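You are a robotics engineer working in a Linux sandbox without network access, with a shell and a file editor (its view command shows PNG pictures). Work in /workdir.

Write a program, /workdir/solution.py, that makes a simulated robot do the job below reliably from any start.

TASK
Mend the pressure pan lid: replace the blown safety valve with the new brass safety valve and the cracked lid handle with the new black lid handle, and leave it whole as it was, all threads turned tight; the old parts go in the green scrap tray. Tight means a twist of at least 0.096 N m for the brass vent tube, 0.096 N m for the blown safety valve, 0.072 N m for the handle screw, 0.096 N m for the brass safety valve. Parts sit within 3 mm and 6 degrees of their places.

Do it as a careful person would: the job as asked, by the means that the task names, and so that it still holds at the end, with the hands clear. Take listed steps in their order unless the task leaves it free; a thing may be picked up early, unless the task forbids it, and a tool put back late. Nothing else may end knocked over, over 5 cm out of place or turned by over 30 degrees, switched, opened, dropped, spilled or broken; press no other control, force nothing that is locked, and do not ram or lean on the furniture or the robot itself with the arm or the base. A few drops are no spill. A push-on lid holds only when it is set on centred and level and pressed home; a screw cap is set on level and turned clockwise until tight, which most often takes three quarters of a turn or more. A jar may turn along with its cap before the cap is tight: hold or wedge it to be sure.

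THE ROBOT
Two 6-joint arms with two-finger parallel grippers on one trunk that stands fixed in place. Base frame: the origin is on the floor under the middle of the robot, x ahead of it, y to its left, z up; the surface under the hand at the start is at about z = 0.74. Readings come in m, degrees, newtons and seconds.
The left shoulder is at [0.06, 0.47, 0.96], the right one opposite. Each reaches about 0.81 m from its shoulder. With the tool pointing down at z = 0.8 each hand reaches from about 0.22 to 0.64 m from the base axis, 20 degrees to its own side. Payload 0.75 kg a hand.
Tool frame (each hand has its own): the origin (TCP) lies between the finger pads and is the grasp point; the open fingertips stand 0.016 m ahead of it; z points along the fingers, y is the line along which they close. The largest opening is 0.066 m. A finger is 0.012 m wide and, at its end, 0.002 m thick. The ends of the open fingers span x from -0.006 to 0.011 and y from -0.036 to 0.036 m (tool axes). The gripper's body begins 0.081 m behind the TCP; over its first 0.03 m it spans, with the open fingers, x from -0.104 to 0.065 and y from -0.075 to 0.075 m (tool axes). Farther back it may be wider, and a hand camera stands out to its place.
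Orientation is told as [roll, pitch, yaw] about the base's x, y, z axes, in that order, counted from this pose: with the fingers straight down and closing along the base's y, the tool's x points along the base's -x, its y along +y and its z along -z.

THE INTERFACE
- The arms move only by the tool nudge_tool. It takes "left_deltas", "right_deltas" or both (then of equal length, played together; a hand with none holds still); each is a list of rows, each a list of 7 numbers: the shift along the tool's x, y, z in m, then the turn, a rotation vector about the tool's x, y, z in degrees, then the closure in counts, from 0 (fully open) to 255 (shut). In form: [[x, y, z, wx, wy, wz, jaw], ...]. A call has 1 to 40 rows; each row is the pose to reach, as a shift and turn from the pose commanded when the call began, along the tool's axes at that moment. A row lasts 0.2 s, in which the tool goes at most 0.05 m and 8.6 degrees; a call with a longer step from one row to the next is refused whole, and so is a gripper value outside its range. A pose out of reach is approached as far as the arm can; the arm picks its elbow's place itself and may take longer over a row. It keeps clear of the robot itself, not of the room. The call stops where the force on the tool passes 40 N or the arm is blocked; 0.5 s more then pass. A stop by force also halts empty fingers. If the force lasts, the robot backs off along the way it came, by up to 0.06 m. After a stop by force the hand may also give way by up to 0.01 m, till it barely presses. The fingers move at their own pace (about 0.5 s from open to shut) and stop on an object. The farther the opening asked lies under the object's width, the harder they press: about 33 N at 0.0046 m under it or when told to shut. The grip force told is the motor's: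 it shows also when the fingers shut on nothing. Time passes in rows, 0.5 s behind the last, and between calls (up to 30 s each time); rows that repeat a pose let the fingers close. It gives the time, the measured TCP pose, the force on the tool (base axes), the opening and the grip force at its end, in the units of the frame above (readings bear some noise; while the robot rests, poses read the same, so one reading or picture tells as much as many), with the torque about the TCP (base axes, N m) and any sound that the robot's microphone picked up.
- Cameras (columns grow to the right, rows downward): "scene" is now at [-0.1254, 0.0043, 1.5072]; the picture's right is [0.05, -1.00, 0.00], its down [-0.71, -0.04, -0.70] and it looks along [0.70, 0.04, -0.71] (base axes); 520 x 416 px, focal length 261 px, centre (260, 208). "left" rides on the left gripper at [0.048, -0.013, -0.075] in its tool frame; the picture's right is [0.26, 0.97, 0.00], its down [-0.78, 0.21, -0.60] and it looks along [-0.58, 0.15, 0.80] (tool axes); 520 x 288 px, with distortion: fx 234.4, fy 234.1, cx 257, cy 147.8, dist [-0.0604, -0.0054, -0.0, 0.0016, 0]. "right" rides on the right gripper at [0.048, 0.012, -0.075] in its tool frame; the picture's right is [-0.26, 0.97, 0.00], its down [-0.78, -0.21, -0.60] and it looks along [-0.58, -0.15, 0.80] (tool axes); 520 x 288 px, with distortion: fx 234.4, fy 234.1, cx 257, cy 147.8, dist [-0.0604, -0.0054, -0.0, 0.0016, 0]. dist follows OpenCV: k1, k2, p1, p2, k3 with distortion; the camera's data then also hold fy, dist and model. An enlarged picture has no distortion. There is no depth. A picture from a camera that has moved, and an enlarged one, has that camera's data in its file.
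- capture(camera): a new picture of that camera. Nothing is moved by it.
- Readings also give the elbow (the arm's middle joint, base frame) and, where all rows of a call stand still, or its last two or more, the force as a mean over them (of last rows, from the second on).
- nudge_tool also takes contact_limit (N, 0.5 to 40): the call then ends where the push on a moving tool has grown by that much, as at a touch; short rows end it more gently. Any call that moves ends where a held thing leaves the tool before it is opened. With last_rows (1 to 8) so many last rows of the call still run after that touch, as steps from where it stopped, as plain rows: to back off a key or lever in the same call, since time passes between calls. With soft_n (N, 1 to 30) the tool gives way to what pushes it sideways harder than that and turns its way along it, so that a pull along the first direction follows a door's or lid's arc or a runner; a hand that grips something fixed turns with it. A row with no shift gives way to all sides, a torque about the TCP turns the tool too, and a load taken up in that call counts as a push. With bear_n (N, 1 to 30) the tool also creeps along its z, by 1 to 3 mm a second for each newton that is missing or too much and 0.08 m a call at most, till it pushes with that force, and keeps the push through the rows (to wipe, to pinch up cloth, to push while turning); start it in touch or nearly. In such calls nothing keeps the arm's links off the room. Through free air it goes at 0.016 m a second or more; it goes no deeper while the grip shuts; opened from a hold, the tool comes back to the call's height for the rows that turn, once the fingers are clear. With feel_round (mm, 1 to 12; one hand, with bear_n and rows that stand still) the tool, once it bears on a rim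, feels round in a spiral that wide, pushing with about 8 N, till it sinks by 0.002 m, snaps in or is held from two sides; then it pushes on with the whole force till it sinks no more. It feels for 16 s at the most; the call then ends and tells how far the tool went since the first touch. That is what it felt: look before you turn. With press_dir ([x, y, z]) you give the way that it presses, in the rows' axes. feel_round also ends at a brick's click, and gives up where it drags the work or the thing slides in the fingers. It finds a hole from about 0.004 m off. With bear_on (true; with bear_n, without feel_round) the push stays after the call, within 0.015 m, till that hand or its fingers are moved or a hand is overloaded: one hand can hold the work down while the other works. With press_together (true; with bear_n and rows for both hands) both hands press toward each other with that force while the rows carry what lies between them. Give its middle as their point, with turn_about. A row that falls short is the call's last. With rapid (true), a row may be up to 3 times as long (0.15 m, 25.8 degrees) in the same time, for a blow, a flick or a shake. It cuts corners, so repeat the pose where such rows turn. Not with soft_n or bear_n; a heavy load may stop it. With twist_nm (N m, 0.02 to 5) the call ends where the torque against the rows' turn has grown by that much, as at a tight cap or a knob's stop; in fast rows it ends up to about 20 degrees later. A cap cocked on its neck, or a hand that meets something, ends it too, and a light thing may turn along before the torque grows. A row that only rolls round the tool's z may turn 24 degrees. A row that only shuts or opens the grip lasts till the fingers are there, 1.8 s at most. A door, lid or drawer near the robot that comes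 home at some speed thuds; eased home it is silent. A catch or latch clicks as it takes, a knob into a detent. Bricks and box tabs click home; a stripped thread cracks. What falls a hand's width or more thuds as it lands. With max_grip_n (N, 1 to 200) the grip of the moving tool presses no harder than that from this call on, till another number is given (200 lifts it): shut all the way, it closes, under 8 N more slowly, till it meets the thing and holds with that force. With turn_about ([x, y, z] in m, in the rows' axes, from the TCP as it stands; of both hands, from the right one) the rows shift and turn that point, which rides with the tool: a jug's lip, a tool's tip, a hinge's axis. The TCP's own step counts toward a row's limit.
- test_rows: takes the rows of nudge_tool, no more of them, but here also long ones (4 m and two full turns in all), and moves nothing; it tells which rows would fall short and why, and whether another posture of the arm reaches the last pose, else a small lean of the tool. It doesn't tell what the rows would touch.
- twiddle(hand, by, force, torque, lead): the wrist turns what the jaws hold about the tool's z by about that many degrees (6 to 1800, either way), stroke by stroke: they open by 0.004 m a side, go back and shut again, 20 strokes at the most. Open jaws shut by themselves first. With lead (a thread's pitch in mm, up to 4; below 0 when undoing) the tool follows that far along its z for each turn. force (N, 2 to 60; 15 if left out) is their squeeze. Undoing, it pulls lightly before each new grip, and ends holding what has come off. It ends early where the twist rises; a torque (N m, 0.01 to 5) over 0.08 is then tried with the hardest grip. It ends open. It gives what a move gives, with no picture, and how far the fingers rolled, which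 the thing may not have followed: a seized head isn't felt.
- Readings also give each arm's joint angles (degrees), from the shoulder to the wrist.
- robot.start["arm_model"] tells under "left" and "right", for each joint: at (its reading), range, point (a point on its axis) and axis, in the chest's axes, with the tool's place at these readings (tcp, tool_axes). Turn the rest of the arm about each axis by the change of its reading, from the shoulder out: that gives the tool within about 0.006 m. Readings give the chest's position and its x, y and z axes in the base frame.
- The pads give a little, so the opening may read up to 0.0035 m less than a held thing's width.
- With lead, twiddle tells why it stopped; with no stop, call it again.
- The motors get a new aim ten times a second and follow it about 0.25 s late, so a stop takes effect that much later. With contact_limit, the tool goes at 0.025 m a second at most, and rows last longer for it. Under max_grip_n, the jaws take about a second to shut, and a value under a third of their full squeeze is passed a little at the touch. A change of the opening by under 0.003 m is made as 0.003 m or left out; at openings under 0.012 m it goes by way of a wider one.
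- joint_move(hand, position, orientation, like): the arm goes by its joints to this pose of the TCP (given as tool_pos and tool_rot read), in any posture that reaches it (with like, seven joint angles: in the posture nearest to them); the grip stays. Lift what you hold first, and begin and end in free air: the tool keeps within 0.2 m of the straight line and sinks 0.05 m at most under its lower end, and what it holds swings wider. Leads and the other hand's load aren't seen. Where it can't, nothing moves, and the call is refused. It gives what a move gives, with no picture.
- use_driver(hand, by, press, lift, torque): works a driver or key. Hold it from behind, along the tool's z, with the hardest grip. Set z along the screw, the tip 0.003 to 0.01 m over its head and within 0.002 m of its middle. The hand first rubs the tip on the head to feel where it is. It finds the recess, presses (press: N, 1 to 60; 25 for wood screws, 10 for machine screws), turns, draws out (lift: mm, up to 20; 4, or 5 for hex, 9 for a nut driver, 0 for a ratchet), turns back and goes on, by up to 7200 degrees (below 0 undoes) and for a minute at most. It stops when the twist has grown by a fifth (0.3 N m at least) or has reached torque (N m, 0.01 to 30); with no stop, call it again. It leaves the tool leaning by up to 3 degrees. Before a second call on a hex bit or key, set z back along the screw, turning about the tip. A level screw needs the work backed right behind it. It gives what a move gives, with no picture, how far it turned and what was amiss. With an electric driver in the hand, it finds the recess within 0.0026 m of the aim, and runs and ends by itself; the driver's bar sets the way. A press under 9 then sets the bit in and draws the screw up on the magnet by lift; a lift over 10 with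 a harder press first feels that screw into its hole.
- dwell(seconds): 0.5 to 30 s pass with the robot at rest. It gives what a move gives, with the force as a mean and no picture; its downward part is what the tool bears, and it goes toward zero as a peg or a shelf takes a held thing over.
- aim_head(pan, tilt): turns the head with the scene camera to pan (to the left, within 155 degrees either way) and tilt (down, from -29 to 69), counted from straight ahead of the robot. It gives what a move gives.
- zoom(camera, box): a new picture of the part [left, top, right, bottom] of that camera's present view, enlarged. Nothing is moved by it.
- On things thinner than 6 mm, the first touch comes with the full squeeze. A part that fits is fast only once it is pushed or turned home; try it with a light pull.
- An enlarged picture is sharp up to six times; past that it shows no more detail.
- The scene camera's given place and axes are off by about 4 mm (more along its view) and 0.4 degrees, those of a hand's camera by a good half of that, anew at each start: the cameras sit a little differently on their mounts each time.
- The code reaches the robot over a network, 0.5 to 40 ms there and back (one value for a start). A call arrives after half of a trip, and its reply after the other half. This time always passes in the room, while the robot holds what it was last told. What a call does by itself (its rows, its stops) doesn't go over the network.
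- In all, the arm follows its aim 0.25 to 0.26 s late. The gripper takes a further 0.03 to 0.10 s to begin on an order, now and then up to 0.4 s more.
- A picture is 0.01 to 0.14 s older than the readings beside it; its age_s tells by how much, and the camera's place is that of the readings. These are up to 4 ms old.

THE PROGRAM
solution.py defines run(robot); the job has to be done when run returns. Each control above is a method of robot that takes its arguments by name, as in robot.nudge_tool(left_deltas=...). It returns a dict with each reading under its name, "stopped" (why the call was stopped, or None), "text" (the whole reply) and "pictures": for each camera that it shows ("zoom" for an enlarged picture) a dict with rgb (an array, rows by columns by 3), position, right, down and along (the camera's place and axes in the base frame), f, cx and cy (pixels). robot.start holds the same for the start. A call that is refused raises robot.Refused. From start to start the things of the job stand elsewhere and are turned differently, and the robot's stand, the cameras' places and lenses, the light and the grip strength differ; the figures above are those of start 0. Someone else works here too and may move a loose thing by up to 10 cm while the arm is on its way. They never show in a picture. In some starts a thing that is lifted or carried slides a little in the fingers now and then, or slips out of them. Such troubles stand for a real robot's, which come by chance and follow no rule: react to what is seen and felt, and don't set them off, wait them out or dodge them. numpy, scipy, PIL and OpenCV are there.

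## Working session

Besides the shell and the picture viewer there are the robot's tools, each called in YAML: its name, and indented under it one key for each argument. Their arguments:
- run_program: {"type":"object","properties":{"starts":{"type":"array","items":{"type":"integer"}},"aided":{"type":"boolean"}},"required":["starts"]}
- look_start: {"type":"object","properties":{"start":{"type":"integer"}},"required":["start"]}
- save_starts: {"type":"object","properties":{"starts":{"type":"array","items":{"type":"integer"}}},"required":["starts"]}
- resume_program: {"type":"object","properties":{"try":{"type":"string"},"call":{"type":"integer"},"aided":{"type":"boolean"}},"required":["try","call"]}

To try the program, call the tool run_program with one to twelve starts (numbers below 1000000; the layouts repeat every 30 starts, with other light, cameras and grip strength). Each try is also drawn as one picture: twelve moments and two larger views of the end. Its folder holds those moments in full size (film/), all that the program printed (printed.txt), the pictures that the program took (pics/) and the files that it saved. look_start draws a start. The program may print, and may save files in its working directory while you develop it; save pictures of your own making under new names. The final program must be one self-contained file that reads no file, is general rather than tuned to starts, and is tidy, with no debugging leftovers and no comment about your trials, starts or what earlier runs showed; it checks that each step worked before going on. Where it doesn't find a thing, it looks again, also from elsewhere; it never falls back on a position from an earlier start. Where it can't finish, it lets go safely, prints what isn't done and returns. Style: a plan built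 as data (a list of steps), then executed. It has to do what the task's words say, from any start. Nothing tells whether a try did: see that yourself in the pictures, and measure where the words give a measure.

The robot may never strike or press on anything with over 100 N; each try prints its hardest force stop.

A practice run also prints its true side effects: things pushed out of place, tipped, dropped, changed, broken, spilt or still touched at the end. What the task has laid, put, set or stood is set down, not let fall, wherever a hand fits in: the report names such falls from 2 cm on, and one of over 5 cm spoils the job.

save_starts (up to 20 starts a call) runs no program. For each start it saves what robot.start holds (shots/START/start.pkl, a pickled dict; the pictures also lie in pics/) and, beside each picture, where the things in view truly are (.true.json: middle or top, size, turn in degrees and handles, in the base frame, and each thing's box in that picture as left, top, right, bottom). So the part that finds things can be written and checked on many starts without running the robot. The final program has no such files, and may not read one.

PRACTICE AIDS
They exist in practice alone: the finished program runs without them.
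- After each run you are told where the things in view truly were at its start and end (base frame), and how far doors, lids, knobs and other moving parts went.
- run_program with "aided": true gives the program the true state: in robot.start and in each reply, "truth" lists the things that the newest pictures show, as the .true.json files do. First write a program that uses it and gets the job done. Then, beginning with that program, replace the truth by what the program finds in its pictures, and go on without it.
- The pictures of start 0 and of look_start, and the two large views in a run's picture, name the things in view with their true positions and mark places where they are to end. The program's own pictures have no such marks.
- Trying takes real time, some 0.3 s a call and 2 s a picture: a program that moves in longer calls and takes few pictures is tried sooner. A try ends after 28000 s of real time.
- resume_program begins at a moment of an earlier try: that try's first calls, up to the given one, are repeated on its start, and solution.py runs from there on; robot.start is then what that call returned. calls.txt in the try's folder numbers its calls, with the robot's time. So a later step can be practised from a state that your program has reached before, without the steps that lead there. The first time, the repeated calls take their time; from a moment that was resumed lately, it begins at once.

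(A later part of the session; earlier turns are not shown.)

```bash
cd /workdir; cat src/70_handling.py
```

```text
# ---------------------------------------------------------------- picking up and putting down

Choice = namedtuple("Choice", "cost grip opening seat")
Leg = namedtuple("Leg", "cost arm spot choice")
NO_WAY, HOPELESS, REGRIP = Choice(np.inf, None, None, None), 30.0, 6.0
SPIRAL = [(0, 0, 0)] * 4 + [(0.8 * MM * np.cos(a), 0.8 * MM * np.sin(a), 0) for a in np.arange(5) * 4 * np.pi / 5]


def leaning(up):
    """What it costs to lean the hand so far that the base's z lies along `up` in the tool's axes."""
    lean, sideways = np.degrees(np.arccos(np.clip(-up[..., 2], -1, 1))), np.degrees(np.arcsin(np.clip(up[..., 1], -1, 1)))
    return np.where(lean < 56, (lean / 22) ** 2 + (sideways / 9) ** 2, np.inf)


def crowding(arm, tool, width, solids, own):
    """What it costs to come down there, close or open the fingers on a thing and go up, and the opening to use."""
    best, shut = (np.inf, None), carry(tool, hand_points(width + 2.5 * MM))

    def room(points):
        if clearance(solids + own, points, MM, SWAY) < 0.2 * MM:
            return 0.0
        return min(clearance(solids, points + height * MM * UP, 6 * MM, SWAY) for height in (4, 11, 20, 35))

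    least = room(shut)
    strain = np.inf if least < MM else max(arm.strain(tool), arm.strain(shift(0, 0, 0.05) @ tool) - 3)
    for side, extra in ((7 * MM, 0.0), (3 * MM, 1.0)):
        opening = max(width + 2 * side, 0.014)
        if strain + extra < best[0]:
            spare = min(room(carry(tool, hand_points(opening))), least)
            if spare > MM:
                best = min(best, (strain + extra + ((6 * MM - spare) / (2.5 * MM)) ** 2, opening), key=lambda b: b[0])
    return best


class Fitting:
    """A held thing on the way to its seat, from which heights are counted. `error` is how far the camera
    misjudges the thing's place in the fingers."""

    def __init__(self, arm, thing, spot, seat):
        self.arm, self.thing, self.spot, self.seat = arm, thing, spot, seat
        self.error = np.zeros(3)

    @property
    def foot(self):
        return carry(self.thing.seat, self.thing.kind.foot) - self.error

    @property
    def height(self):
        return self.arm.height(self.foot) - self.point(0.0)[2]

    def point(self, height):
        return carry(self.spot.place(self.seat), self.thing.kind.foot) + height * UP

    def tool(self, height):
        return shift(0, 0, height) @ self.spot.place(self.seat) @ inv(self.thing.seat) @ pose(self.error)

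    def holes(self):
        """How far aside the hole of each plate lies."""
        offs = [carry(plate.place, self.seat[:3, 3]) - self.spot.place(self.seat)[:3, 3] for plate in self.spot.plates]
        return np.array(offs or [np.zeros(3)]) * (1, 1, 0)

    def aim(self, height, aside=(0, 0, 0), within=0.35 * MM):
        self.arm.line_up(pose(aside) @ self.tool(height), self.foot, sinking=True, within=within)

    def sink(self, height, spare=0.0):
        return self.arm.sink(self.point(height)[2], self.foot, spare)

    def plumb(self, height):
        self.arm.plumb(self.point(height)[2], self.foot)

    def lift(self, height):
        for _ in range(3):
            if self.height < height - MM:
                self.plumb(height)

    def learn(self):
        """The thing stands on the hole's rim: what it seems higher or lower is an error along the line of sight."""
        ray, off = unit(self.foot - self.arm.mount[:3, 3]), self.height - self.spot.depth
        if (-1.0 if self.spot.plates else -2.5) * MM < off < 2.5 * MM:
            self.error = self.error + 0.5 * off * ray / (self.arm.place[2, :3] @ ray)


class Hands(Finder):
    """Takes things from wherever they lie to wherever they are to go."""

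    def choose(self, arm, thing, place, spot, memo=None):
        """The grip that suits best both to take a thing at a place and to put it at a spot."""
        memo, grips = {} if memo is None else memo, thing.kind.grips
        if "solids" not in memo:
            memo["solids"] = self.solids(thing), [part for part in self.whole(thing)[1] if part.blocks]
        solids, model = memo["solids"]

        def crowded(where, grip):
            key = arm, ((where @ grip.tool).round(4) + 0.0).tobytes(), grip.width
            if key not in memo:
                memo[key] = crowding(arm, where @ grip.tool, grip.width, solids, moved(model, where))
            return memo[key]

        places = np.array([place] + [spot.place(seat) for seat in spot.seats])
        leans = leaning(places[:, 2, :3] @ np.array([grip.tool[:3, :3] for grip in grips]))
        costs = np.array([[grip.cost] for grip in grips]) + leans[:, :1] + spot.fuss * leans[:, 1:]
        best = Choice(HOPELESS, None, None, None)
        for index, k in zip(*np.unravel_index(np.argsort(costs, axis=None), costs.shape)):
            if costs[index, k] > best.cost - 0.3:
                break
            cost, opening = crowded(place, grips[index])
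            if costs[index, k] + cost < best.cost - 0.3:
                cost += costs[index, k] + crowded(places[k + 1], grips[index])[0]
                best = min(best, Choice(cost, grips[index], opening, spot.seats[k]), key=cost_of)
        return best if best.grip else NO_WAY

    def choose_seat(self, arm, thing, spot):
        """The seat of a spot that suits best for a thing as it is held."""
        solids, options = self.solids(), []
        for seat in spot.seats:
            tool = spot.place(seat) @ inv(thing.seat)
            if leaning(tool[2, :3]) < HOPELESS:
                cost, opening = crowding(arm, shift(0, 0, 1.5 * MM + spot.depth / 4) @ tool, arm.opening + 1.5 * MM, solids, [])
                options.append(Choice(cost + spot.fuss * leaning(tool[2, :3]) + gap(arm.place, tool)[1] / 180, None, opening, seat))
        return min((choice for choice in options if choice.cost < HOPELESS), key=cost_of, default=NO_WAY)

    def approach(self, arm, thing, tool, opening, slacks=AT_REST):
        """Bring the open fingers round a thing, looking on the way. `tool` gives their newest goal."""
        top = carry(thing.place, thing.kind.points)
        top = top[np.linalg.norm((top - carry(tool(), TIP))[:, :2], axis=1) < 0.03, 2].max()
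        over = top - carry(tool(), TIP)[2] + 6 * MM
        self.travel(arm, shift(0, 0, over + 0.025) @ tool(), opening)
        self.examine(arm, thing, slacks=slacks)
        arm.move(shift(0, 0, over + 2 * MM) @ tool(), pace=0.008)
        for _ in range(3):
            arm.settle(shift(0, 0, over) @ tool())
            self.examine(arm, thing, slacks=slacks)
            if np.linalg.norm(arm.miss(tool(), TIP)[:2]) < 2.5 * MM:
                break
        self.descend(arm, tool())

    def descend(self, arm, goal):
        level = carry(goal, TIP)[2]
        if arm.height() > level + 3 * MM:
            arm.line_up(goal, within=0.7 * MM)
            arm.plumb(level + 2 * MM)
        arm.line_up(goal, sinking=True)
        arm.sink(level)

    def seize(self, arm, thing, choice):
        self.approach(arm, thing, lambda: thing.place @ choice.grip.tool, choice.opening)
        if not -6 * MM < arm.grip(0.0) - choice.grip.width < 3 * MM or arm.opening < 0.5 * MM:
            thing.misses.append(carry(thing.place, thing.kind.middle))
            self.withdraw(arm, choice.opening)
            raise Lost(thing)

    def withdraw(self, arm, opening):
        arm.grip(opening)
        arm.plumb(arm.height() + 0.018)

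    def grasp(self, arm, thing, choice):
        """Close the fingers on a part, which they draw to their middle."""
        self.seize(arm, thing, choice)
        line, thing.hints = arm.place[:3, 1], [(thing.holder, thing.seat)]
        off = carry(arm.place, (0, 0, 0.01)) - carry(thing.place @ choice.grip.tool, (0, 0, 0.01))
        thing.put(arm, pose(line * (line @ off)) @ thing.place)

    def take(self, arm, thing, choice):
        holder = thing.holder
        self.grasp(arm, thing, choice)
        start = arm.place
        if holder is self.lid and thing.post:
            arm.plumb(arm.height() + 9 * MM)
            if self.lid_follows(arm, start):
                arm.plumb(carry(start, TIP)[2] + MM)
                arm.bear()
                thing.holder, thing.seat = thing.hints[0]
                thing.wound, holder.stray = max(thing.wound, 0.0) + 200, UNSURE
                self.withdraw(arm, choice.opening)
                raise Trouble(f"the {thing.name} is not free yet")
        thing.wound = 0.0
        if holder:
            holder.stray = NUDGED
        arm.plumb(carry(start, TIP)[2] + 0.024)
        self.check_hold(arm, thing)

    def lid_follows(self, arm, start):
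        """Whether the lid has come up with a part that was gripped at `start`, and hangs from it."""
        lid, point = self.lid, carry(start, TIP)
        views, (riders, model) = arm.views(point, 0.10), self.whole(lid)
        others, about = self.hiders(arm, point, lid, *riders), carry(inv(lid.place), point)
        rise = carry(arm.place, TIP) - point
        tipped = lid.place @ twist(np.r_[0, 0, 0, 0, -np.degrees(rise[2] / (about[0] + 0.098)), 0], about)
        still, lifted = (find(views, model, place, doubts(1.2 * MM, 1.0), about, others) for place in (lid.place, pose(rise) @ tipped))
        return lifted.score > max(still.score + 0.05, FAIR) and (carry(lifted.place, about) - point)[2] > 0.6 * rise[2]

    def check_hold(self, arm, thing, views=None):
        """See how a thing sits in the fingers."""
        if arm.opening < 0.5 * MM:
            raise Trouble(f"the {thing.name} has slipped out of the fingers")
        slacks = BY_ITS_HEAD if thing.kind is SCREWS else IN_HAND
        if not self.refit(arm, views or arm.views(thing.focus, thing.kind.spans[-1]), thing, slacks):
            raise Trouble(f"the {thing.name} has shifted in the fingers")

    def lookout(self, arm, thing, above, target):
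        """A pose near `above` from which a held thing hides little of its target."""
        marks = target + MM * np.array([(x, y, 0.5) for x in range(-16, 17, 8) for y in range(-16, 17, 8)])
        points, solids, options = self.outline(arm), self.solids(), []
        ahead, aside = np.cross(above[:3, 1], -UP), above[:3, 1] * (1, 1, 0)
        for x, y in product((0, -0.022), (0, -0.035, 0.035)):
            tool = pose(x * ahead + y * aside) @ above
            arm.lens.camera = tool @ arm.mount
            shown = arm.lens.inside(arm.lens.project(marks), 12) & ~hidden(
                arm.lens.eye, marks, [(hand(arm.opening), tool), (thing.kind.model, tool @ thing.seat)], MM)
            if clearance(solids, carry(tool, points), 0.01) > 8 * MM:
                options.append((shown.mean() - np.hypot(x, y) * 4 - 0.05 * arm.strain(tool), tool))
        return max(options, key=lambda option: option[0], default=(0, above))[1]

    def compare(self, arm, thing, base, target):
        """See a held thing and the place where it is to go in the same pictures."""
        views = arm.views(carry(thing.place, thing.kind.foot), *thing.kind.spans)
        self.sight(arm, views, base, target)
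        self.check_hold(arm, thing, views[::-1])

    def put(self, arm, thing, spot, choice):
        """Set a held thing down, or into its hole, and let go."""
        way, base, depth = Fitting(arm, thing, spot, choice.seat), spot.holder, spot.depth
        thing.hints = [(base, choice.seat)] + thing.hints[-1:]
        self.travel(arm, self.lookout(arm, thing, way.tool(depth + 0.035), way.point(depth)))
        if base and not self.sight(arm, arm.views(way.point(depth), 0.16, 0.06), base, way.point(depth)):
            raise Lost(base)
        self.check_hold(arm, thing)
        self.travel(arm, way.tool(depth + 0.022))
        arm.move(way.tool(depth + 7 * MM), pace=0.006)
        if depth:
            self.plug(way)
        else:
            self.hover(way, looks=3 * (base is self.lid))
            way.aim(0.0, within=MM)
            way.sink(-0.7 * MM)
            if base is self.lid:
                self.trim(arm, thing)
        off = way.point(0.0) - carry(thing.place, thing.kind.foot)
        self.release(arm, thing, base, off if depth else off * UP, choice.opening)

    def hover(self, way, looks=3):
        """Bring a held thing close over its place."""
        arm, height = way.arm, way.spot.depth + 3.5 * MM
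        arm.settle(way.tool(height), way.foot)
        for _ in range(looks):
            self.compare(arm, way.thing, way.spot.holder, way.point(way.spot.depth))
            if np.abs(arm.miss(way.tool(height), way.foot) / ([2 * MM] * 3 + [2.5] * 3)).max() < 1:
                return
            arm.settle(way.tool(height), way.foot)

    def plug(self, way):
        """Peck at a hole till a held thing is in it. Give up where something else is in the way or shifts."""
        depth, start = way.spot.depth, way.point(0.0)
        for nudge in SPIRAL:
            self.hover(way)
            holes = way.holes()
            if np.linalg.norm(holes[0] - holes[-1]) > 2.2 * MM or np.linalg.norm(way.point(0.0) - start) > 0.014:
                break
            way.aim(depth, holes.mean(0) + nudge)
            if way.sink(depth - 3.2 * MM) < 1.6 * MM:
                if depth > 5.2 * MM:
                    way.plumb(MM)
                if way.sink(0.0, spare=MM) < max(2 * MM, depth / 3):
                    return self.find_stud(way)
            else:
                self.compare(way.arm, way.thing, way.spot.holder, way.point(depth))
                way.learn()
            if way.height > depth + 3.5 * MM:
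                break
            way.lift(depth + 4 * MM)
        raise Trouble(f"the {way.thing.name} does not go into its place")

    def find_stud(self, way):
        """Under the plates, peck on till a screw's tip has dropped into its stud."""
        for nudge in SPIRAL[2:7] if way.spot.plates else []:
            if way.height < 1.2 * MM:
                return
            way.lift(STUD_THREAD + 2.5 * MM)
            way.aim(STUD_THREAD, nudge)
            way.sink(-0.5 * MM)

    def release(self, arm, thing, base, off, opening):
        """Let go of a thing, which then lies `off` from where it was held, and see that it does."""
        arm.bear(2)
        thing.put(base, pose(off) @ thing.place)
        self.withdraw(arm, opening)
        if base:
            base.stray = NUDGED
        self.examine(arm, thing)

    def trim(self, arm, thing):
        """Slide a held part that rests on the lid till it is seen to be in its place."""
        for _ in range(4):
            arm.bear()
            self.compare(arm, thing, self.lid, carry(self.lid.place, thing.kind.foot))
            goal, foot = self.lid.place @ inv(thing.seat), carry(thing.seat, thing.kind.foot)
            if np.abs(arm.miss(goal, foot)[[0, 1, 5]] / (0.6 * MM, 0.6 * MM, 1.2)).max() < 1:
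                return
            arm.line_up(goal, foot)

    def straighten(self, arm, thing):
        """Push a part that lies askew on the lid into its place."""
        choice = self.choose(arm, thing, thing.place, Spot(self.lid, [np.eye(4)]))
        if choice is NO_WAY:
            raise Trouble(f"the fingers have no room at the {thing.name}")
        self.grasp(arm, thing, choice)
        self.trim(arm, thing)
        self.release(arm, thing, self.lid, np.zeros(3), choice.opening)

    def set_down(self, arm, thing):
        """Free a hand: where the thing lies best, or else on the table just as it is held."""
        arm.bear()
        with suppress(Trouble):
            arm.plumb(arm.height() + 0.012)
            self.check_hold(arm, thing)
            stops = self.stopovers(thing, [arm], Spot(self.lid, [np.eye(4)]))
            legs = [Leg(choice.cost + REGRIP * (not stop.depth), arm, stop, choice)
                    for stop in stops for choice in [self.choose_seat(arm, thing, stop)] if choice is not NO_WAY]
            for leg in sorted(legs, key=cost_of)[:2]:
                with suppress(Trouble):
                    if thing.holder is arm:
                        self.put(arm, thing, leg.spot, leg.choice)
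        if thing.holder is arm and arm.grip(0.0) > 0.5 * MM:
            with suppress(Trouble):
                way = carry(self.free_seats(thing, None, thing.kind.rests[0], [arm], [0], 0.07)[0] - thing.place, thing.kind.middle)
                self.travel(arm, shift(*way[:2], TABLE + 0.025 - carry(arm.place, self.outline(arm))[:, 2].min()) @ arm.place)
            for level in np.arange(arm.height(), TABLE + 2 * MM, -4 * MM):
                if arm.sink(level) > 3.5 * MM:
                    break
            arm.bear()
            arm.grip(arm.opening + 0.012)
        if thing.holder is arm:
            thing.put(None, thing.place)
            thing.lost = True

    def stopovers(self, thing, arms, spot):
        """Spots to take a new grip at, first those where a thing lies most nearly as it has to end."""
        wanted, kind = spot.place(spot.seats[0])[2, :3], thing.kind
        stops = [self.rack(thing)] if kind.thread and spot.holder is self.lid else []
        for rest in sorted(kind.rests + kind.slants, key=lambda rest: angle_between(rest[2, :3], wanted)):
            headings = (0, 30) if kind.thread and abs(rest[2, 2]) > 0.99 else range(0, 360, 45)
            seats = self.free_seats(thing, None, rest, arms, headings, 0.07, 3 if kind.thread else 6)
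            stops += [Spot(None, [seat @ spin(angle) for angle in kind.spins]) for seat in seats]
        return stops

    def rack(self, thing):
        """The first hole of the rack that is free and takes a screw or valve."""
        holes = RACK_HOLES[2:] if thing.kind is VALVES else RACK_HOLES[1::-1]
        others = [other.focus for other in self.known(thing)
                  if other.kind.thread and other.holder not in self.arms]
        x = max((x * MM for x, _ in holes),
                key=lambda x: min([0.012] + [np.linalg.norm(carry(self.tray.place, (x, 0, 0.02)) - p) for p in others]))
        depth = min(-thing.kind.foot[2], (RACK_TOP - 4) * MM)
        height = RACK_TOP * MM - depth - thing.kind.foot[2]
        return Spot(self.tray, [flat(x, 0, height, heading) for heading in range(0, 360, 30)], depth)

    def next_leg(self, thing, arm, spot):
        """Which hand takes a thing where next, on the easiest way to a spot that `arm` is to put it at."""
        memo = {}

        def first_leg(stop, onward):
            if thing.holder in self.arms:
                choices = {thing.holder: self.choose_seat(thing.holder, thing, stop)}
            else:
                choices = {one: self.choose(one, thing, thing.place, stop, memo) for one in self.arms if one.distance(thing.focus) < 0.72}
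            return min([Leg(choice.cost + onward, one, stop, choice) for one, choice in choices.items() if one is arm or stop is not spot],
                       key=cost_of, default=Leg(np.inf, arm, stop, NO_WAY))

        best, goals = first_leg(spot, 0.0), {spot: 0.0}
        stops = self.stopovers(thing, {arm, self.nearest_arm(thing.focus)}, spot) if best.cost > 1.5 * REGRIP else []
        for legs in (1, 2, 3):
            reached = {}
            for stop in stops:
                if best.cost < (2 * legs - 0.5) * REGRIP:
                    return best
                onward = REGRIP + min([self.choose(arm, thing, stop.place(stop.seats[0]), goal, memo).cost + rest
                                       for goal, rest in goals.items()], default=np.inf)
                if onward < best.cost:
                    best = min(best, first_leg(stop, onward), key=cost_of)
                    reached[stop] = onward
            goals = dict(sorted(reached.items(), key=lambda item: item[1])[:8])
            stops = [stop for stop in stops if stop not in reached]
        if best.cost == np.inf and thing.holder in self.arms:
            best = min((first_leg(stop, 0.0) for stop in self.stopovers(thing, [thing.holder], spot)), key=cost_of)
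        if best.cost == np.inf:
            raise Trouble(f"no hand finds a way to take the {thing.name} there")
        return best

    def bring(self, thing, arm, spot):
        """Take a thing to a spot, with stops to turn it or to change hands where that is needed."""
        for _ in range(5):
            leg = None
            if thing.holder not in self.arms:
                viewer = self.nearest_arm(thing.focus, arm)
                if gap(viewer.place, pose(thing.focus))[0] > 0.06 or thing.viewer is not viewer:
                    self.visit(viewer, thing)
                leg = self.next_leg(thing, arm, spot)
                if leg.arm is not viewer:
                    self.visit(leg.arm, thing)
                self.take(leg.arm, thing, leg.choice)
                leg = leg._replace(choice=self.choose_seat(leg.arm, thing, leg.spot))
            if not leg or leg.choice is NO_WAY:
                leg = self.next_leg(thing, arm, spot)
            self.put(leg.arm, thing, leg.spot, leg.choice)
            if leg.spot is spot:
                return
        raise Trouble(f"the {thing.name} could not be turned the right way up")

    def drag_lid(self, goal):
        """Slide the lid along the table."""
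        arm, lid = self.left, self.lid
        choice = self.choose(arm, lid, lid.place, Spot(None, [goal]))
        if choice is NO_WAY:
            raise Trouble("the lid is out of reach")
        self.seize(arm, lid, choice)
        hold = inv(arm.place) @ lid.place
        try:
            arm.move(shift(0, 0, MM) @ goal @ inv(hold), pace=0.006, turn_pace=1.5)
            arm.bear()
        finally:
            there = arm.place @ hold
            lid.seat = pose(carry(there, lid.kind.focus) * (1, 1, 0) + TABLE * UP) @ spin(yaw_of(there)) @ pose(
                -lid.kind.focus * (1, 1, 0))
            lid.stray = (3 * MM, 3.0)
            self.withdraw(arm, choice.opening)
        self.examine(arm, lid)

    def can_slide(self, goal):
        """Whether the lid has room to slide to a place."""
        shadow = np.vstack([samples(LID[:1], 0.02), samples(HANDLE[4:5], 0.02)]) * (1, 1, 0) + 9 * MM * UP
        grip, solids, rooms = samples(HANDLE[2:4], 0.02) * (1, 1, 0) + 0.03 * UP, self.solids(self.lid), []
        for share in np.linspace(0, 1, 5):
            low, high = (carry(between(self.lid.place, goal, share), points) for points in (shadow, grip))
            rooms.append(min(self.room(low, solids).min(), self.room(high, solids).min(), self.brink(low).min()))
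        return min(rooms) > min(0.018, rooms[0] - 2 * MM)
```

```bash
cd /workdir; cat src/80_job.py src/90_plan.py
```

```text
# ---------------------------------------------------------------- the steps of the job

TWIST = 0.2


def slots(view, head):
    """For each degree of a quarter turn, how clearly a picture shows the cross in a screw's head turned so far."""
    points = np.array([carry(head @ spin(angle), SLOT) for angle in range(360)])
    tone = tone_of(view.read(view.smooth, view.project(points).reshape(360, -1, 2))).reshape(*points.shape).mean(-1)
    return np.sqrt(np.abs((tone[:, 1] - tone[:, 0]).mean(2))).reshape(4, 90, 2).mean((0, 2))


def turn_between(before, after):
    """How far a screw has turned clockwise between two such looks, within a quarter turn."""
    return wrap(np.argmax([before ** 6 @ np.roll(after, angle) ** 6 for angle in range(90)]), 90)


class Job(Hands):
    """Each step first sees what is left of it to do, so that it can be tried again."""

    home = None

    def survey(self):
        for arm in self.arms:
            if not arm.calibrated:
                arm.calibrate()
        for base in self.bases:
            if base.seat is None:
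                self.locate(base)
        self.map_table()
        self.visit(self.left, self.tray)
        if self.things["new valve"] not in self.known():
            self.search(self.things["new valve"])

    def empty_hands(self):
        for arm in self.arms:
            thing = self.held(arm)
            if thing:
                self.set_down(arm, thing)
            if arm.height() < TABLE + 0.1:
                arm.bear()
                self.withdraw(arm, max(arm.opening + 6 * MM, 0.014) if arm.jaw == SHUT else None)

    def recover(self):
        """After a setback: free the hands, and find what has gone astray."""
        for arm in self.arms:
            arm.shunned += [arm.place] if arm.height() < TABLE + 0.1 else []
        self.empty_hands()
        for base in self.bases:
            if base.lost:
                self.regain(base)
        for thing in self.things.values():
            if thing.lost:
                self.search(thing)
        if self.home is not None and self.beyond(self.lid.place) > 0.035:
            self.pull_in()

    def regain(self, base):
        """Find a tray or the lid anew, and then each loose part on it by itself."""
        loose = [thing for thing in self.whole(base)[0] if thing.wound <= 0]
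        self.locate(base)
        for thing in loose:
            thing.seen, thing.lost, thing.hints = False, True, [(base, thing.seat)]

    def beyond(self, place):
        """How far the lid's threads lie too far out for an upright left hand, with the lid at a place."""
        return max(self.left.distance(carry(place, post.seat[:3, 3])) for post in (OUTER, VENT)) - 0.52

    def pull_in(self):
        """Slide the lid to where the left hand can stand upright over its screws."""
        arm, lid = self.left, self.lid
        self.visit(arm, lid)
        self.home = lid.place if self.home is None else self.home

        def cost(place):
            far = self.right.distance(carry(place, (0.175, 0, 0))) - 0.58
            return (gap(place, lid.place)[0] / 0.1 + (gap(place, lid.place)[1] / 30) ** 2
                    + (max(self.beyond(place), 0) / 0.01) ** 2 + (max(far, 0) / 0.04) ** 2)

        if self.beyond(lid.place) > 0.018:
            options = [shift(x * MM, y * MM) @ lid.place @ spin(turned)
                       for x, y, turned in product(range(-160, 21, 10), range(-60, 161, 10), range(-24, 25, 8))]
            self.drag_lid(next(place for place in sorted(options, key=cost) if self.can_slide(place)))
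            if self.beyond(lid.place) > 0.035:
                raise Trouble("the lid is still too far away")

    def put_back(self):
        """Slide the lid to where it stood."""
        distance, angle = gap(self.lid.place, self.home)
        if (distance > 0.015 or angle > 8) and self.can_slide(self.home):
            self.drag_lid(self.home)

    def store(self, part, side, tray):
        """Set a part down in a tray, the same way up as it is."""
        arm, tray, kind = getattr(self, side), self.things[tray], part.kind
        if part.holder is not tray:
            self.undo(part)
            rests = [rest for rest in kind.rests if abs(rest[2, 2] - part.place[2, 2]) < 0.55]
            seats = [seat for rest in rests for seat in self.free_seats(part, tray, rest, [arm])]
            self.bring(part, arm, Spot(tray, [seat @ spin(angle) for seat in seats for angle in kind.spins]))

    def shelve(self, part):
        """Stand a screw in the rack."""
        if part.holder is not self.tray or part.seat[2, 2] < 0.95:
            self.undo(part)
            self.bring(part, self.left, self.rack(part))

    def mount(self, part):
        """Put the handle on the lid's studs, or the guard on the handle. What lies over it has to come off first."""
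        handle, guard = self.things["new handle"], self.things["guard"]
        screws = [thing for thing in self.known() if thing.kind is SCREWS and thing.holder is self.lid]
        if part is guard:
            self.mount(handle)
        for attempt in range(4):
            if self.misfit(part) < (1.3 + 0.3 * attempt if part is guard else 3.0) * MM:
                return
            if part is guard and self.misfit(part) < 9 * MM:
                self.straighten(self.left, part)
            else:
                for screw in screws:
                    self.shelve(screw)
                if part is handle and guard.holder is self.lid:
                    self.store(guard, "left", "repair tray")
                self.bring(part, self.left, Spot(self.lid, [np.eye(4)], 0.0 if part is guard else STUDS))
            self.examine(self.left, self.lid, part.focus)
        raise Trouble(f"the {part.name} does not sit in its place")

    def stands(self, part, within=3 * MM):
        """Whether a screw or valve is in its hole."""
        if not part.post or part.holder is not self.lid:
            return False
        length = part.kind.thread.length
        return (np.linalg.norm((part.seat - part.post.seat)[:2, 3]) < within and part.seat[2, 2] > 0.97
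                and part.rise < length + min(0.6 * (-part.kind.foot[2] - length), 3.5 * MM))

    def insert(self, part):
        """Stand a screw or valve straight in its hole, on the start of its thread."""
        thread, plates = part.kind.thread, [self.things[name] for name in ("new handle", "guard") if part.kind is SCREWS]
        seats = [shift(0, 0, thread.length) @ part.post.seat @ spin(heading) for heading in range(0, 360, 30)]
        for _ in range(4):
            if self.stands(part, 3 * MM if part.wound > 0 else min(0.9 + 0.25 * part.tries, 3) * MM):
                return
            if plates:
                self.mount(plates[-1])
            self.bring(part, self.left, Spot(self.lid, seats, -part.kind.foot[2] - thread.length, plates))
            part.tries += 1
        raise Trouble(f"the {part.name} does not stand in its hole")

    # ------------------------------------------------------------ turning

    def engage(self, part, sign):
        """Have the open fingers round a screw or valve. Gives the roll at which to grip it for a stroke.
        A screw's head is so flat that the fingertips have to rest on the guard while it is near its seat."""
        arm, post, thread = self.left, part.post, part.kind.thread
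        slacks = [((0.6 * MM, 0.6 * MM, 1.5 * MM), (2, 2, 13 if thread.period else 0.1))]
        wide = thread.opening + 7 * MM

        def hover():
            return np.clip(0.6 * (part.rise - (1.6 if sign > 0 else 0.7) * MM), 0, 2 * MM)

        def tool():
            return self.lid.place @ pose((part.seat - post.seat)[:3, 3] * (1, 1, 0) + hover() * UP) @ post.tool

        if gap(arm.place, tool())[0] > 8 * MM:
            self.approach(arm, part, tool, wide, slacks)
        for attempt in range(7):
            resting = not thread.period and hover() < 0.3 * MM
            if resting:
                arm.sink(carry(tool(), TIP)[2] - 1.2 * MM)
                arm.bear(post.rest)
            view = self.examine(arm, part, slacks=slacks)[-1]
            miss = arm.miss(tool(), TIP)
            aside, high = np.linalg.norm(miss[:2]), abs(miss[2]) > thread.leeway * (1.5 if resting else 1.1) + 0.1 * MM * attempt
            if aside < thread.leeway * (1 + 0.15 * attempt) and not high and abs(miss[5]) < 3:
                break
            if aside > 3 * MM or high and resting:
                arm.grip(wide)
                arm.plumb(carry(tool(), TIP)[2] + 4 * MM)
                arm.settle(shift(0, 0, 3 * MM) @ tool())
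                self.descend(arm, tool())
            elif high:
                arm.plumb(carry(tool(), TIP)[2])
            arm.line_up(tool(), within=0.45 * thread.leeway)
        else:
            raise Trouble(f"the fingers do not get round the {part.name}")
        arm.set_jaw(thread.opening)
        if thread.period:
            start = -0.4 * sign * post.half
            return start + wrap(yaw_of(arm.place) - yaw_of(part.place) - start, thread.period)
        part.slots = slots(view, pose(carry(part.place, (0, 0, 4 * MM)), self.lid.place[:3, :3]))
        return -sign * post.half

    def wind(self, part, degrees):
        """Note that a part has been turned clockwise by so much."""
        thread = part.kind.thread
        rise = np.clip(part.rise - degrees / 360 * thread.pitch, 0, thread.length)
        part.seat = shift(0, 0, rise) @ part.post.seat @ spin(yaw_of(part.seat) - degrees)
        part.wound += degrees
        self.lid.stray = NUDGED

    def grips_it(self, part):
        return -2.6 * MM < self.left.opening - part.kind.thread.width < 3 * MM

    def let_go(self, part):
        """Open the fingers and roll back to the middle of the stroke."""
        self.left.grip(part.kind.thread.opening)
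        self.left.roll(wrap(yaw_of(self.left.place) - yaw_of(self.lid.place @ part.post.tool)))

    def spin_to(self, part, sign, goal):
        """Turn a part that runs easily till `wound` has come to a goal. The part's height keeps that count honest.
        Tells whether it got there."""
        arm, half, thread, idle = self.left, part.post.half, part.kind.thread, 0.0
        for _ in range(int(abs(goal - part.wound) / (10 * half)) + 4):
            if sign * (goal - part.wound) <= 0 or sign > 0 and idle > 600 and part.rise > thread.length - MM:
                break
            start = self.engage(part, sign)
            seen = 360 * (thread.length + 0.3 * MM - part.rise + sign * 0.6 * MM) / thread.pitch
            if sign > 0 or seen > 0:
                idle += max(part.wound - seen, 0.0)
                part.wound = sign * min(sign * part.wound, sign * seen)
            rolled = 0.0
            for _ in range(2):
                count = int(np.clip(np.ceil(sign * (goal - part.wound) / (2 * half)), 1, 4 if thread.period else 5))
                starts = [start] + [-sign * half] * (count - 1)
                sound = not arm.strokes([angle - rolled for angle in starts], sign * half - rolled) and self.grips_it(part)
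                if sound or sign > 0:
                    self.wind(part, sum(sign * half - angle for angle in starts))
                if not sound or sign * (goal - part.wound) <= 0:
                    break
                start, rolled = -sign * half, sign * half
            self.let_go(part)
        return sign * (goal - part.wound) <= 0

    def wrench(self, part, sign, needed):
        """Slow strokes with the lid pressed down: clockwise till so many have met the part's seat, the other way
        till so many have turned it. At its seat a valve stops the wrist or takes the lid along, and a screw
        stays behind in the fingers."""
        arm, post, thread = self.left, part.post, part.kind.thread
        start, count = self.engage(part, sign), 0
        for _ in range(int(700 / post.half)):
            heading, before, touching = yaw_of(self.lid.place), part.slots, arm.touching
            arm.roll(start)
            arm.grip(0.0)
            sound, stopped, rolled = self.grips_it(part), None, 0.0
            if sound:
                arm.bear(thread.press)
                rolled = yaw_of(arm.place)
                stopped = arm.roll(sign * post.half - start, pace=5.0, **(dict(twist_nm=TWIST) if sign > 0 else {}))
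                sound, rolled = self.grips_it(part), wrap(rolled - yaw_of(arm.place))
                self.wind(part, rolled)
                arm.bear(post.rest if touching else 0)
            self.let_go(part)
            self.lid.stray = (2 * MM, 0.5 * post.half)
            start = self.engage(part, sign)
            if thread.period:
                turned = rolled - wrap(heading - yaw_of(self.lid.place))
                stuck = stopped or abs(rolled - turned) > 8
            else:
                turned = sign * (wrap(sign * turn_between(before, part.slots) - 20, 90) + 20)
                stuck = abs(turned) < (6 if sign > 0 else 20)
            part.wound += turned - rolled
            if sound:
                count = count + 1 if bool(stuck) == (sign > 0) else max(count - 2, 0)
            if count == needed:
                return
        raise Trouble(f"the {part.name} does not {'get tight' if sign > 0 else 'come loose'}")

    def undo(self, part):
        """Unscrew a part till it stands loose in its hole."""
        if self.stands(part) and part.wound > -0.1 * part.full - 220:
            if part.wound > part.full - 270:
                self.wrench(part, -1, 1 if part.kind.thread.period else 2)
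            if not self.spin_to(part, -1, -0.1 * part.full - 220):
                raise Trouble(f"the {part.name} does not come out")
            self.withdraw(self.left, part.kind.thread.opening)

    def run_down(self, part):
        """Screw a part in till shortly before its seat. One that doesn't catch its thread has to come out again."""
        self.insert(part)
        if not self.spin_to(part, 1, part.full - 130):
            if part.rise > part.kind.thread.length - MM:
                self.shelve(part)
            raise Trouble(f"the {part.name} does not go in")

    def tighten(self, part):
        """Turn a part on till it is tight on its seat. One that sticks before its seat has to come out again."""
        self.run_down(part)
        self.wrench(part, 1, 2 if part.kind.thread.period else 5)
        if part.rise > 2 * MM:
            self.shelve(part)
            raise Trouble(f"the {part.name} stuck before its seat")
        part.seat, part.wound = part.post.seat @ spin(yaw_of(part.seat)), part.full
        self.withdraw(self.left, part.kind.thread.opening)


# ---------------------------------------------------------------- the plan

Step = namedtuple("Step", "text skill part details", defaults=(None, ()))
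PLAN = [
    Step("find the things", Job.survey),
    Step("pull the lid within reach", Job.pull_in),
    Step("undo the outer screw", Job.undo, "outer screw"),
    Step("undo the inner screw", Job.undo, "inner screw"),
    Step("stand the inner screw in the rack", Job.shelve, "inner screw"),
    Step("stand the outer screw in the rack", Job.shelve, "outer screw"),
    Step("lay the guard in the repair tray", Job.store, "guard", ("left", "repair tray")),
    Step("lay the cracked handle in the scrap tray", Job.store, "cracked handle", ("right", "scrap tray")),
    Step("undo the blown valve", Job.undo, "blown valve"),
    Step("put the blown valve in the scrap tray", Job.store, "blown valve", ("right", "scrap tray")),
    Step("stand the new valve in its hole", Job.insert, "new valve"),
    Step("screw the new valve in", Job.run_down, "new valve"),
    Step("tighten the new valve", Job.tighten, "new valve"),
    Step("put the new handle on", Job.mount, "new handle"),
    Step("put the guard on", Job.mount, "guard"),
    Step("stand the inner screw in its hole", Job.insert, "inner screw"),
    Step("stand the outer screw in its hole", Job.insert, "outer screw"),
    Step("screw the outer screw in", Job.run_down, "outer screw"),
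    Step("screw the inner screw in", Job.run_down, "inner screw"),
    Step("tighten the inner screw", Job.tighten, "inner screw"),
    Step("tighten the outer screw", Job.tighten, "outer screw"),
    Step("slide the lid back", Job.put_back),
]
TRIES = 6


def execute(job, plan):
    """Work through the steps, each with several tries. Gives those that are left."""
    left, setbacks, shaken = list(plan), Counter(), False
    while left and setbacks[left[0].text] < TRIES:
        step = left[0]
        try:
            if shaken:
                job.recover()
            step.skill(job, *([job.things[step.part]] if step.part else []), *step.details)
            left, shaken = left[1:], False
        except Exception as trouble:
            print(f"Setback in '{step.text}': {trouble}")
            setbacks[step.text] += 1
            shaken = True
    return left


def leave(job):
    """Let go of everything and take the hands away."""
    with suppress(Exception):
        job.empty_hands()
    for arm in job.arms:
        with suppress(Exception):
            job.park(arm)


def run(robot):
    job = Job(robot)
    left = execute(job, PLAN)
    leave(job)
    print("Not done: " + "; ".join(step.text for step in left) if left else "The lid is mended.")
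```

```bash
cd /workdir; cat src/65_find.py
```

```text
# ---------------------------------------------------------------- finding things

Trial = namedtuple("Trial", "score place tilt")
NOTHING = Trial(0.0, None, None)
HEAD_POSES = ((10, 52), (32, 47), (-18, 56))
FLAT_ON_TABLE = doubts((10 * MM, 10 * MM, 5 * MM), (0.3, 0.3, 4))


def likeness(view, thing, place, others=()):
    """How much what a picture shows at a place is like a part: by its colour, and by those of its edges
    that aren't edges of the other things."""
    outline, body = Outline(view, thing.kind.model, place, others), carry(place, thing.kind.body)
    shown = view.inside(view.project(body), 1) & ~hidden(view.eye, body, [other[:2] for other in others], 0.0)
    if len(outline.points) < 8 or not shown.any():
        return 0.0
    colour = tinted(view.read(view.smooth, view.project(body[None, shown])), thing.tint).mean()
    (pixels, along, _), weights = outline.in_picture(place), outline.weights.copy()
    for model, where, margin in others[1:]:
        theirs, tangents, _ = Outline(view, model, where, others[:1], spacing=2.0, most=2000).in_picture(where)
        near = np.linalg.norm(pixels[:, None] - theirs, axis=2) < 1.5 + 1.2 * margin * view.scale(body[0])
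        weights[(near & (np.abs(along @ tangents.T) > 0.9)).any(1)] = 0.0
    ways = np.eye(4)[np.round(np.arctan2(along[:, 1], along[:, 0]) * 4 / np.pi).astype(int) % 4]
    whole = outline.weights @ ways + 1e-9
    edges = np.average((outline.evidence(place) * weights) @ ways / np.maximum(weights @ ways, 0.7 * whole),
                       weights=np.minimum(whole, 0.12 * whole.sum()))
    return edges * min(colour / 0.45, 1.0) * min(shown.mean() / 0.42, 1.0)


class Finder(Bench):
    """Finds the trays and the lid with the head camera, and loose parts with any camera."""

    def overview(self, pan, tilt):
        for arm in self.arms:
            self.park(arm)
        self.link.call("aim_head", pan=pan, tilt=tilt)
        return View(self.link.picture("scene"))

    def locate(self, base):
        """Find a tray or the lid: roughly in the whole picture, then in enlarged ones."""
        about, fits = np.array([0.0, 0.0, 0.02]), []
        base.lost = True
        for head in HEAD_POSES:
            wide, model = self.overview(*head), self.whole(base)[1]
            top, guesses = wide.from_above(np.array([0.48, 0.12, TABLE]) + about, 0.75, 3 * MM), []
            for y in (-0.22, 0.12, 0.46):
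                trials = [flat(0.48, y, TABLE, yaw) for yaw in range(0, 180 if base is self.scrap else 360, 5)]
                guesses += seek(top, model, trials, 0.2, about, grain=6 * MM, keep=2, level=True)
            others = [other for other in self.known() if other in self.bases]
            for _, place in sorted(guesses, key=lambda guess: -guess[0]):
                if all(gap(place, other.place)[0] > 0.1 for other in others):
                    view = View(self.link.enlarged("scene", wide, carry(place, base.kind.middle), 0.36))
                    fits.append(find([view], model, place, FLAT_ON_TABLE, about, []))
                    if fits[-1].score > 0.65:
                        break
            best = max(fits, key=score_of, default=Fit(None))
            if best.score > (FAIR if head == HEAD_POSES[-1] else GOOD):
                base.seat, base.lost, base.viewer = flat(*best.place[:2, 3], TABLE, yaw_of(best.place)), False, None
                return
        raise Trouble(f"the {base.name} is nowhere to be seen")

    def map_table(self):
        """Find the table's near and left edge: the first long straight ones beyond the things. Behind them and
        to their right, only a little more room is counted on."""
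        view = self.overview(*HEAD_POSES[0])
        corners = np.vstack([carry(base.place, base.kind.points) for base in self.bases]) * (1, 1, 0) + TABLE * UP
        low, high = corners.min(0), corners.max(0)
        edges = [(1, 0, -high[0] - 0.03), (0, -1, low[1] - 0.1)]
        for bearing, corner, span in ((180, low, low[1] - high[1]), (90, (low[0], high[1], TABLE), low[0] - high[0] - 0.25)):
            normals = np.array([turn((0, 0, bearing + angle))[:, 0] for angle in np.arange(-5, 5.1, 0.5)])
            starts = corner + np.arange(-0.03, 0.25, 0.003)[:, None] * turn((0, 0, bearing))[:, 0]
            lines = (np.cross(UP, normals)[:, None] * np.linspace(0, span, 50)[:, None]).reshape(-1, 3)
            tone = tone_of(view.read(view.smooth, view.project(starts[:, None] + lines))).reshape(len(starts), len(normals), -1, 3)
            contrast = np.quantile(np.abs(tone[2:] - tone[:-2]).mean(3), 0.15, axis=2)
            first = np.append(np.flatnonzero(contrast.max(1) > 0.08), 12)[0]
            step, angle = np.unravel_index(contrast[:first + 4].argmax(), contrast.shape)
            edges.append((*normals[angle, :2], -normals[angle] @ starts[step + 1]))
        self.edges = np.array(edges)

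    def guesses(self, view, thing, postures, middle, half):
        """Where round a point of the table a picture shows something like a part, as scores and points."""
        kind = thing.kind
        grain = np.clip(kind.size / 24, MM, 5 * MM)
        top = view.from_above(middle + 0.01 * UP, half + kind.size, grain / 1.02)
        ground = top.at_height(np.indices(top.rgb.shape[1::-1]).T, TABLE).reshape(-1, 3)
        mask = tinted(top.smooth, thing.tint) & (self.brink(ground) > -0.01).reshape(top.rgb.shape[:2])
        trials = [pose(middle + 2 * MM * UP) @ place for place in kind.turned(postures)]
        guesses = []
        for score, place in seek(top, kind.model, trials, half, kind.middle, grain=grain, keep=12, level=True,
                                 apart=min(kind.size / 2, 0.04), patch=(kind.body, mask)):
            point = self.landing(view.eye, carry(place, kind.middle))
            place = pose(point - carry(place, kind.middle)) @ place
            seen = fit([view], kind.model, place, doubts(3 * MM, 12), kind.middle, start=2 * grain)
            guesses.append((score + (seen.score + likeness(view, thing, seen.place)) / 2, point))
        return guesses

    def landing(self, eye, point):
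        """Where on a line of sight a thing lies that would have its middle at `point` on the bare table."""
        ray, height = (eye - point) / (eye - point)[2], point[2] - TABLE - 2 * MM
        feet = point - height * UP + ray * np.arange(0, 0.055, 0.002)[:, None]
        inside = np.min([solid.depth(feet) for solid in self.solids()], axis=0) < 0
        return feet[np.append(inside, False).argmin()] + height * UP

    def scans(self, thing, last):
        """Batches of guesses from the head camera and the hand cameras: first round a place, then everywhere."""
        kind = thing.kind
        half, postures = (0.1, [kind.rests, kind.leans]) if kind.thread else (0.1 + kind.size / 4, [kind.rests])
        grid = [last * (1, 1, 0) + (2 * half * x, 2 * half * y, TABLE) for x, y in product((-2, -1, 0, 1, 2), range(-5, 6))]
        grid = sorted((p for p in grid if self.brink(p[None])[0] > -0.8 * half), key=lambda p: np.linalg.norm(p - last))
        near = [p for p in grid if np.linalg.norm(p - last) < 3.1 * half]
        for head, tiles, swept in zip(HEAD_POSES, (near, grid), (near, grid[len(near):])):
            wide = self.overview(*head)
            views = [View(self.link.enlarged("scene", wide, tile, 2.2 * half + kind.size)) for tile in tiles]
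            for some in postures:
                yield [guess for view, tile in zip(views, tiles) for guess in self.guesses(view, thing, some, tile, half)]
            for tile in swept:
                arm = self.nearest_arm(tile)
                tool = self.vantage(arm, tile - 0.06 * unit((tile - arm.chain.points[0]) * (1, 1, 0)), 0.2)
                if arm.strain(tool) < np.inf:
                    self.travel(arm, tool, 0.066)
                    yield self.guesses(arm.views(tile, 2.4 * half)[0], thing, sum(postures, []), tile, half)

    def candidates(self, thing):
        """Points to look at closely for a part: the best guesses of each scan, and ever farther round where it was."""
        last, pitch = self.tray.focus if thing.seat is None else thing.focus, 0.04 + thing.kind.size / 6
        steps = sorted(product(range(-3, 4), repeat=2), key=np.linalg.norm) if thing.seat is not None else []
        tiles = [(last[0] + pitch * x, last[1] + pitch * y, TABLE + 2 * MM + thing.kind.size / 6) for x, y in steps]
        tiles, pool, tried = [self.landing(tile + UP, np.array(tile)) for tile in tiles], [], []

        def fresh(point):
            return (self.brink(point[None])[0] > -0.01 and not self.twin_at(thing, point)
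                    and all(np.linalg.norm(point - other) > 0.015 for other in tried))

        for count, guesses in enumerate(self.scans(thing, last)):
            pool = sorted(pool + guesses, key=lambda guess: (2 if steps else 0.6) * np.linalg.norm(guess[1] - last) - guess[0])
            likely = (point for score, point in pool if score > max(1.02 - 0.1 * count, 0.75))
            for point in chain(islice(filter(fresh, likely), 2), filter(fresh, tiles[9 * count:9 * count + 9])):
                tried.append(point)
                yield point

    def identify(self, thing, point):
        """Look from two sides whether a part lies near a point, and how. That it rests is likelier than that it leans."""
        arm, kind = self.nearest_arm(point), thing.kind
        grain, trials = np.clip(kind.size / 40, 0.5 * MM, 3 * MM), None
        if arm.learnt_at is None:
            self.visit(arm, min(self.bases, key=lambda base: arm.distance(base.focus)))
        for side in (0, 70):
            tool = min((self.vantage(arm, point, 0.06 + kind.size / 3, turned) for turned in (side, -side)), key=arm.strain)
            if arm.strain(tool) == np.inf:
                return NOTHING
            self.travel(arm, tool, 0.06)
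            if self.under(point):
                self.sight(arm, arm.views(point, 0.2), self.under(point), point)
            views, others = arm.views(point, kind.size + (0.025 if trials else 0.055)), self.hiders(arm, point, thing)
            solids = self.solids(thing, self.things["screwdriver"])

            def trial(method, place, tilt, slack):
                seen = method(views, kind.model, place, doubts(slack, (tilt, tilt, 8), place[:3, :3].T), kind.middle, others)
                return Trial(seen.score, seen.place, tilt)

            def weighed(one):
                floats = abs(clearance(solids, carry(one.place, kind.points), 0.03))
                misses = sum(np.linalg.norm(carry(one.place, kind.middle) - miss) < 0.012 for miss in thing.misses)
                score = np.sqrt(one.score * likeness(views[0], thing, one.place, others)) + 0.05 * (one.tilt < 5)
                return one._replace(score=score - max(floats - 6 * MM, 0.0) / 0.04 - 0.1 * misses)

            if trials:
                pairs = [(old, weighed(trial(find, old.place, old.tilt, 3 * MM))) for old in trials if old.score > FAIR]
                trials = [new._replace(score=0.4 * old.score + 0.6 * new.score) for old, new in pairs]
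            else:
                trials, patch = [], (kind.body, tinted(views[0].smooth, thing.tint))
                for postures, tilt in ((kind.rests, 2.5), (kind.leans, 9.0)):
                    fans = [[pose(point - carry(place, kind.middle)) @ place for place in kind.turned([one])] for one in postures]
                    fits = [trial(fit, place, tilt, 6 * MM) for fan in fans for _, place in seek(
                        views[0], kind.model, fan, 0.024 + kind.size / 10, kind.middle, others, grain, level=True, patch=patch)]
                    trials += sorted(map(weighed, sorted(fits, key=score_of)[-8:]), key=score_of)[-3:]
            best = max(trials, key=score_of, default=NOTHING)
            if best.score < 0.5 or self.twin_at(thing, carry(best.place, kind.middle)):
                return NOTHING
            point = carry(best.place, kind.middle)
        return best

    def under(self, point):
        """The tray or lid that a point lies over, or None."""
        for base in self.known():
            local = carry(inv(base.place), point)
            if base in self.bases and base.kind.model[0].depth(np.array([[*local[:2], 5 * MM]]))[0] < 0:
                return base
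        return None

    def twin_at(self, thing, point):
        """Whether another part of the same kind is known to lie at a point."""
        return any(other.kind is thing.kind and np.linalg.norm(carry(other.place, thing.kind.middle) - point) < 0.01
                   for other in self.known(thing))

    def is_at(self, thing, holder, seat):
        """Go and see whether a part is at a seat."""
        thing.holder, thing.seat, thing.lost = holder, seat, False
        arm = self.nearest_arm(thing.focus)
        try:
            views = self.visit(arm, thing)
        except Lost:
            if thing.lost:
                return False
            thing.lost = True
            raise
        others = self.hiders(arm, thing.focus, thing)
        misses = sum(np.linalg.norm(carry(thing.place, thing.kind.middle) - miss) < 0.012 for miss in thing.misses)
        thing.lost = max(likeness(view, thing, thing.place, others) for view in views) < 0.45 + 0.1 * misses
        return not thing.lost

    def search(self, thing):
        """Find a part: first at the seats where it was or was to go, then anywhere. The longer it takes,
        the poorer a likeness will do."""
        last = thing.holder, thing.seat
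        for holder, seat in [hint for hint in thing.hints if gap(Spot(hint[0], []).place(hint[1]), thing.place)[0] < 0.05]:
            if self.is_at(thing, holder, seat):
                return
        (thing.holder, thing.seat), thing.lost, thing.hints, best = last, True, [], NOTHING
        for count, point in enumerate(self.candidates(thing)):
            best = max(best, self.identify(thing, point), key=score_of)
            if best.score > max(0.71 - 0.004 * count, 0.56):
                thing.put(self.under(carry(best.place, thing.kind.middle)), best.place)
                thing.lost, thing.seen, thing.viewer = False, True, None
                return
        raise Trouble(f"the {thing.name} is nowhere to be seen")
```

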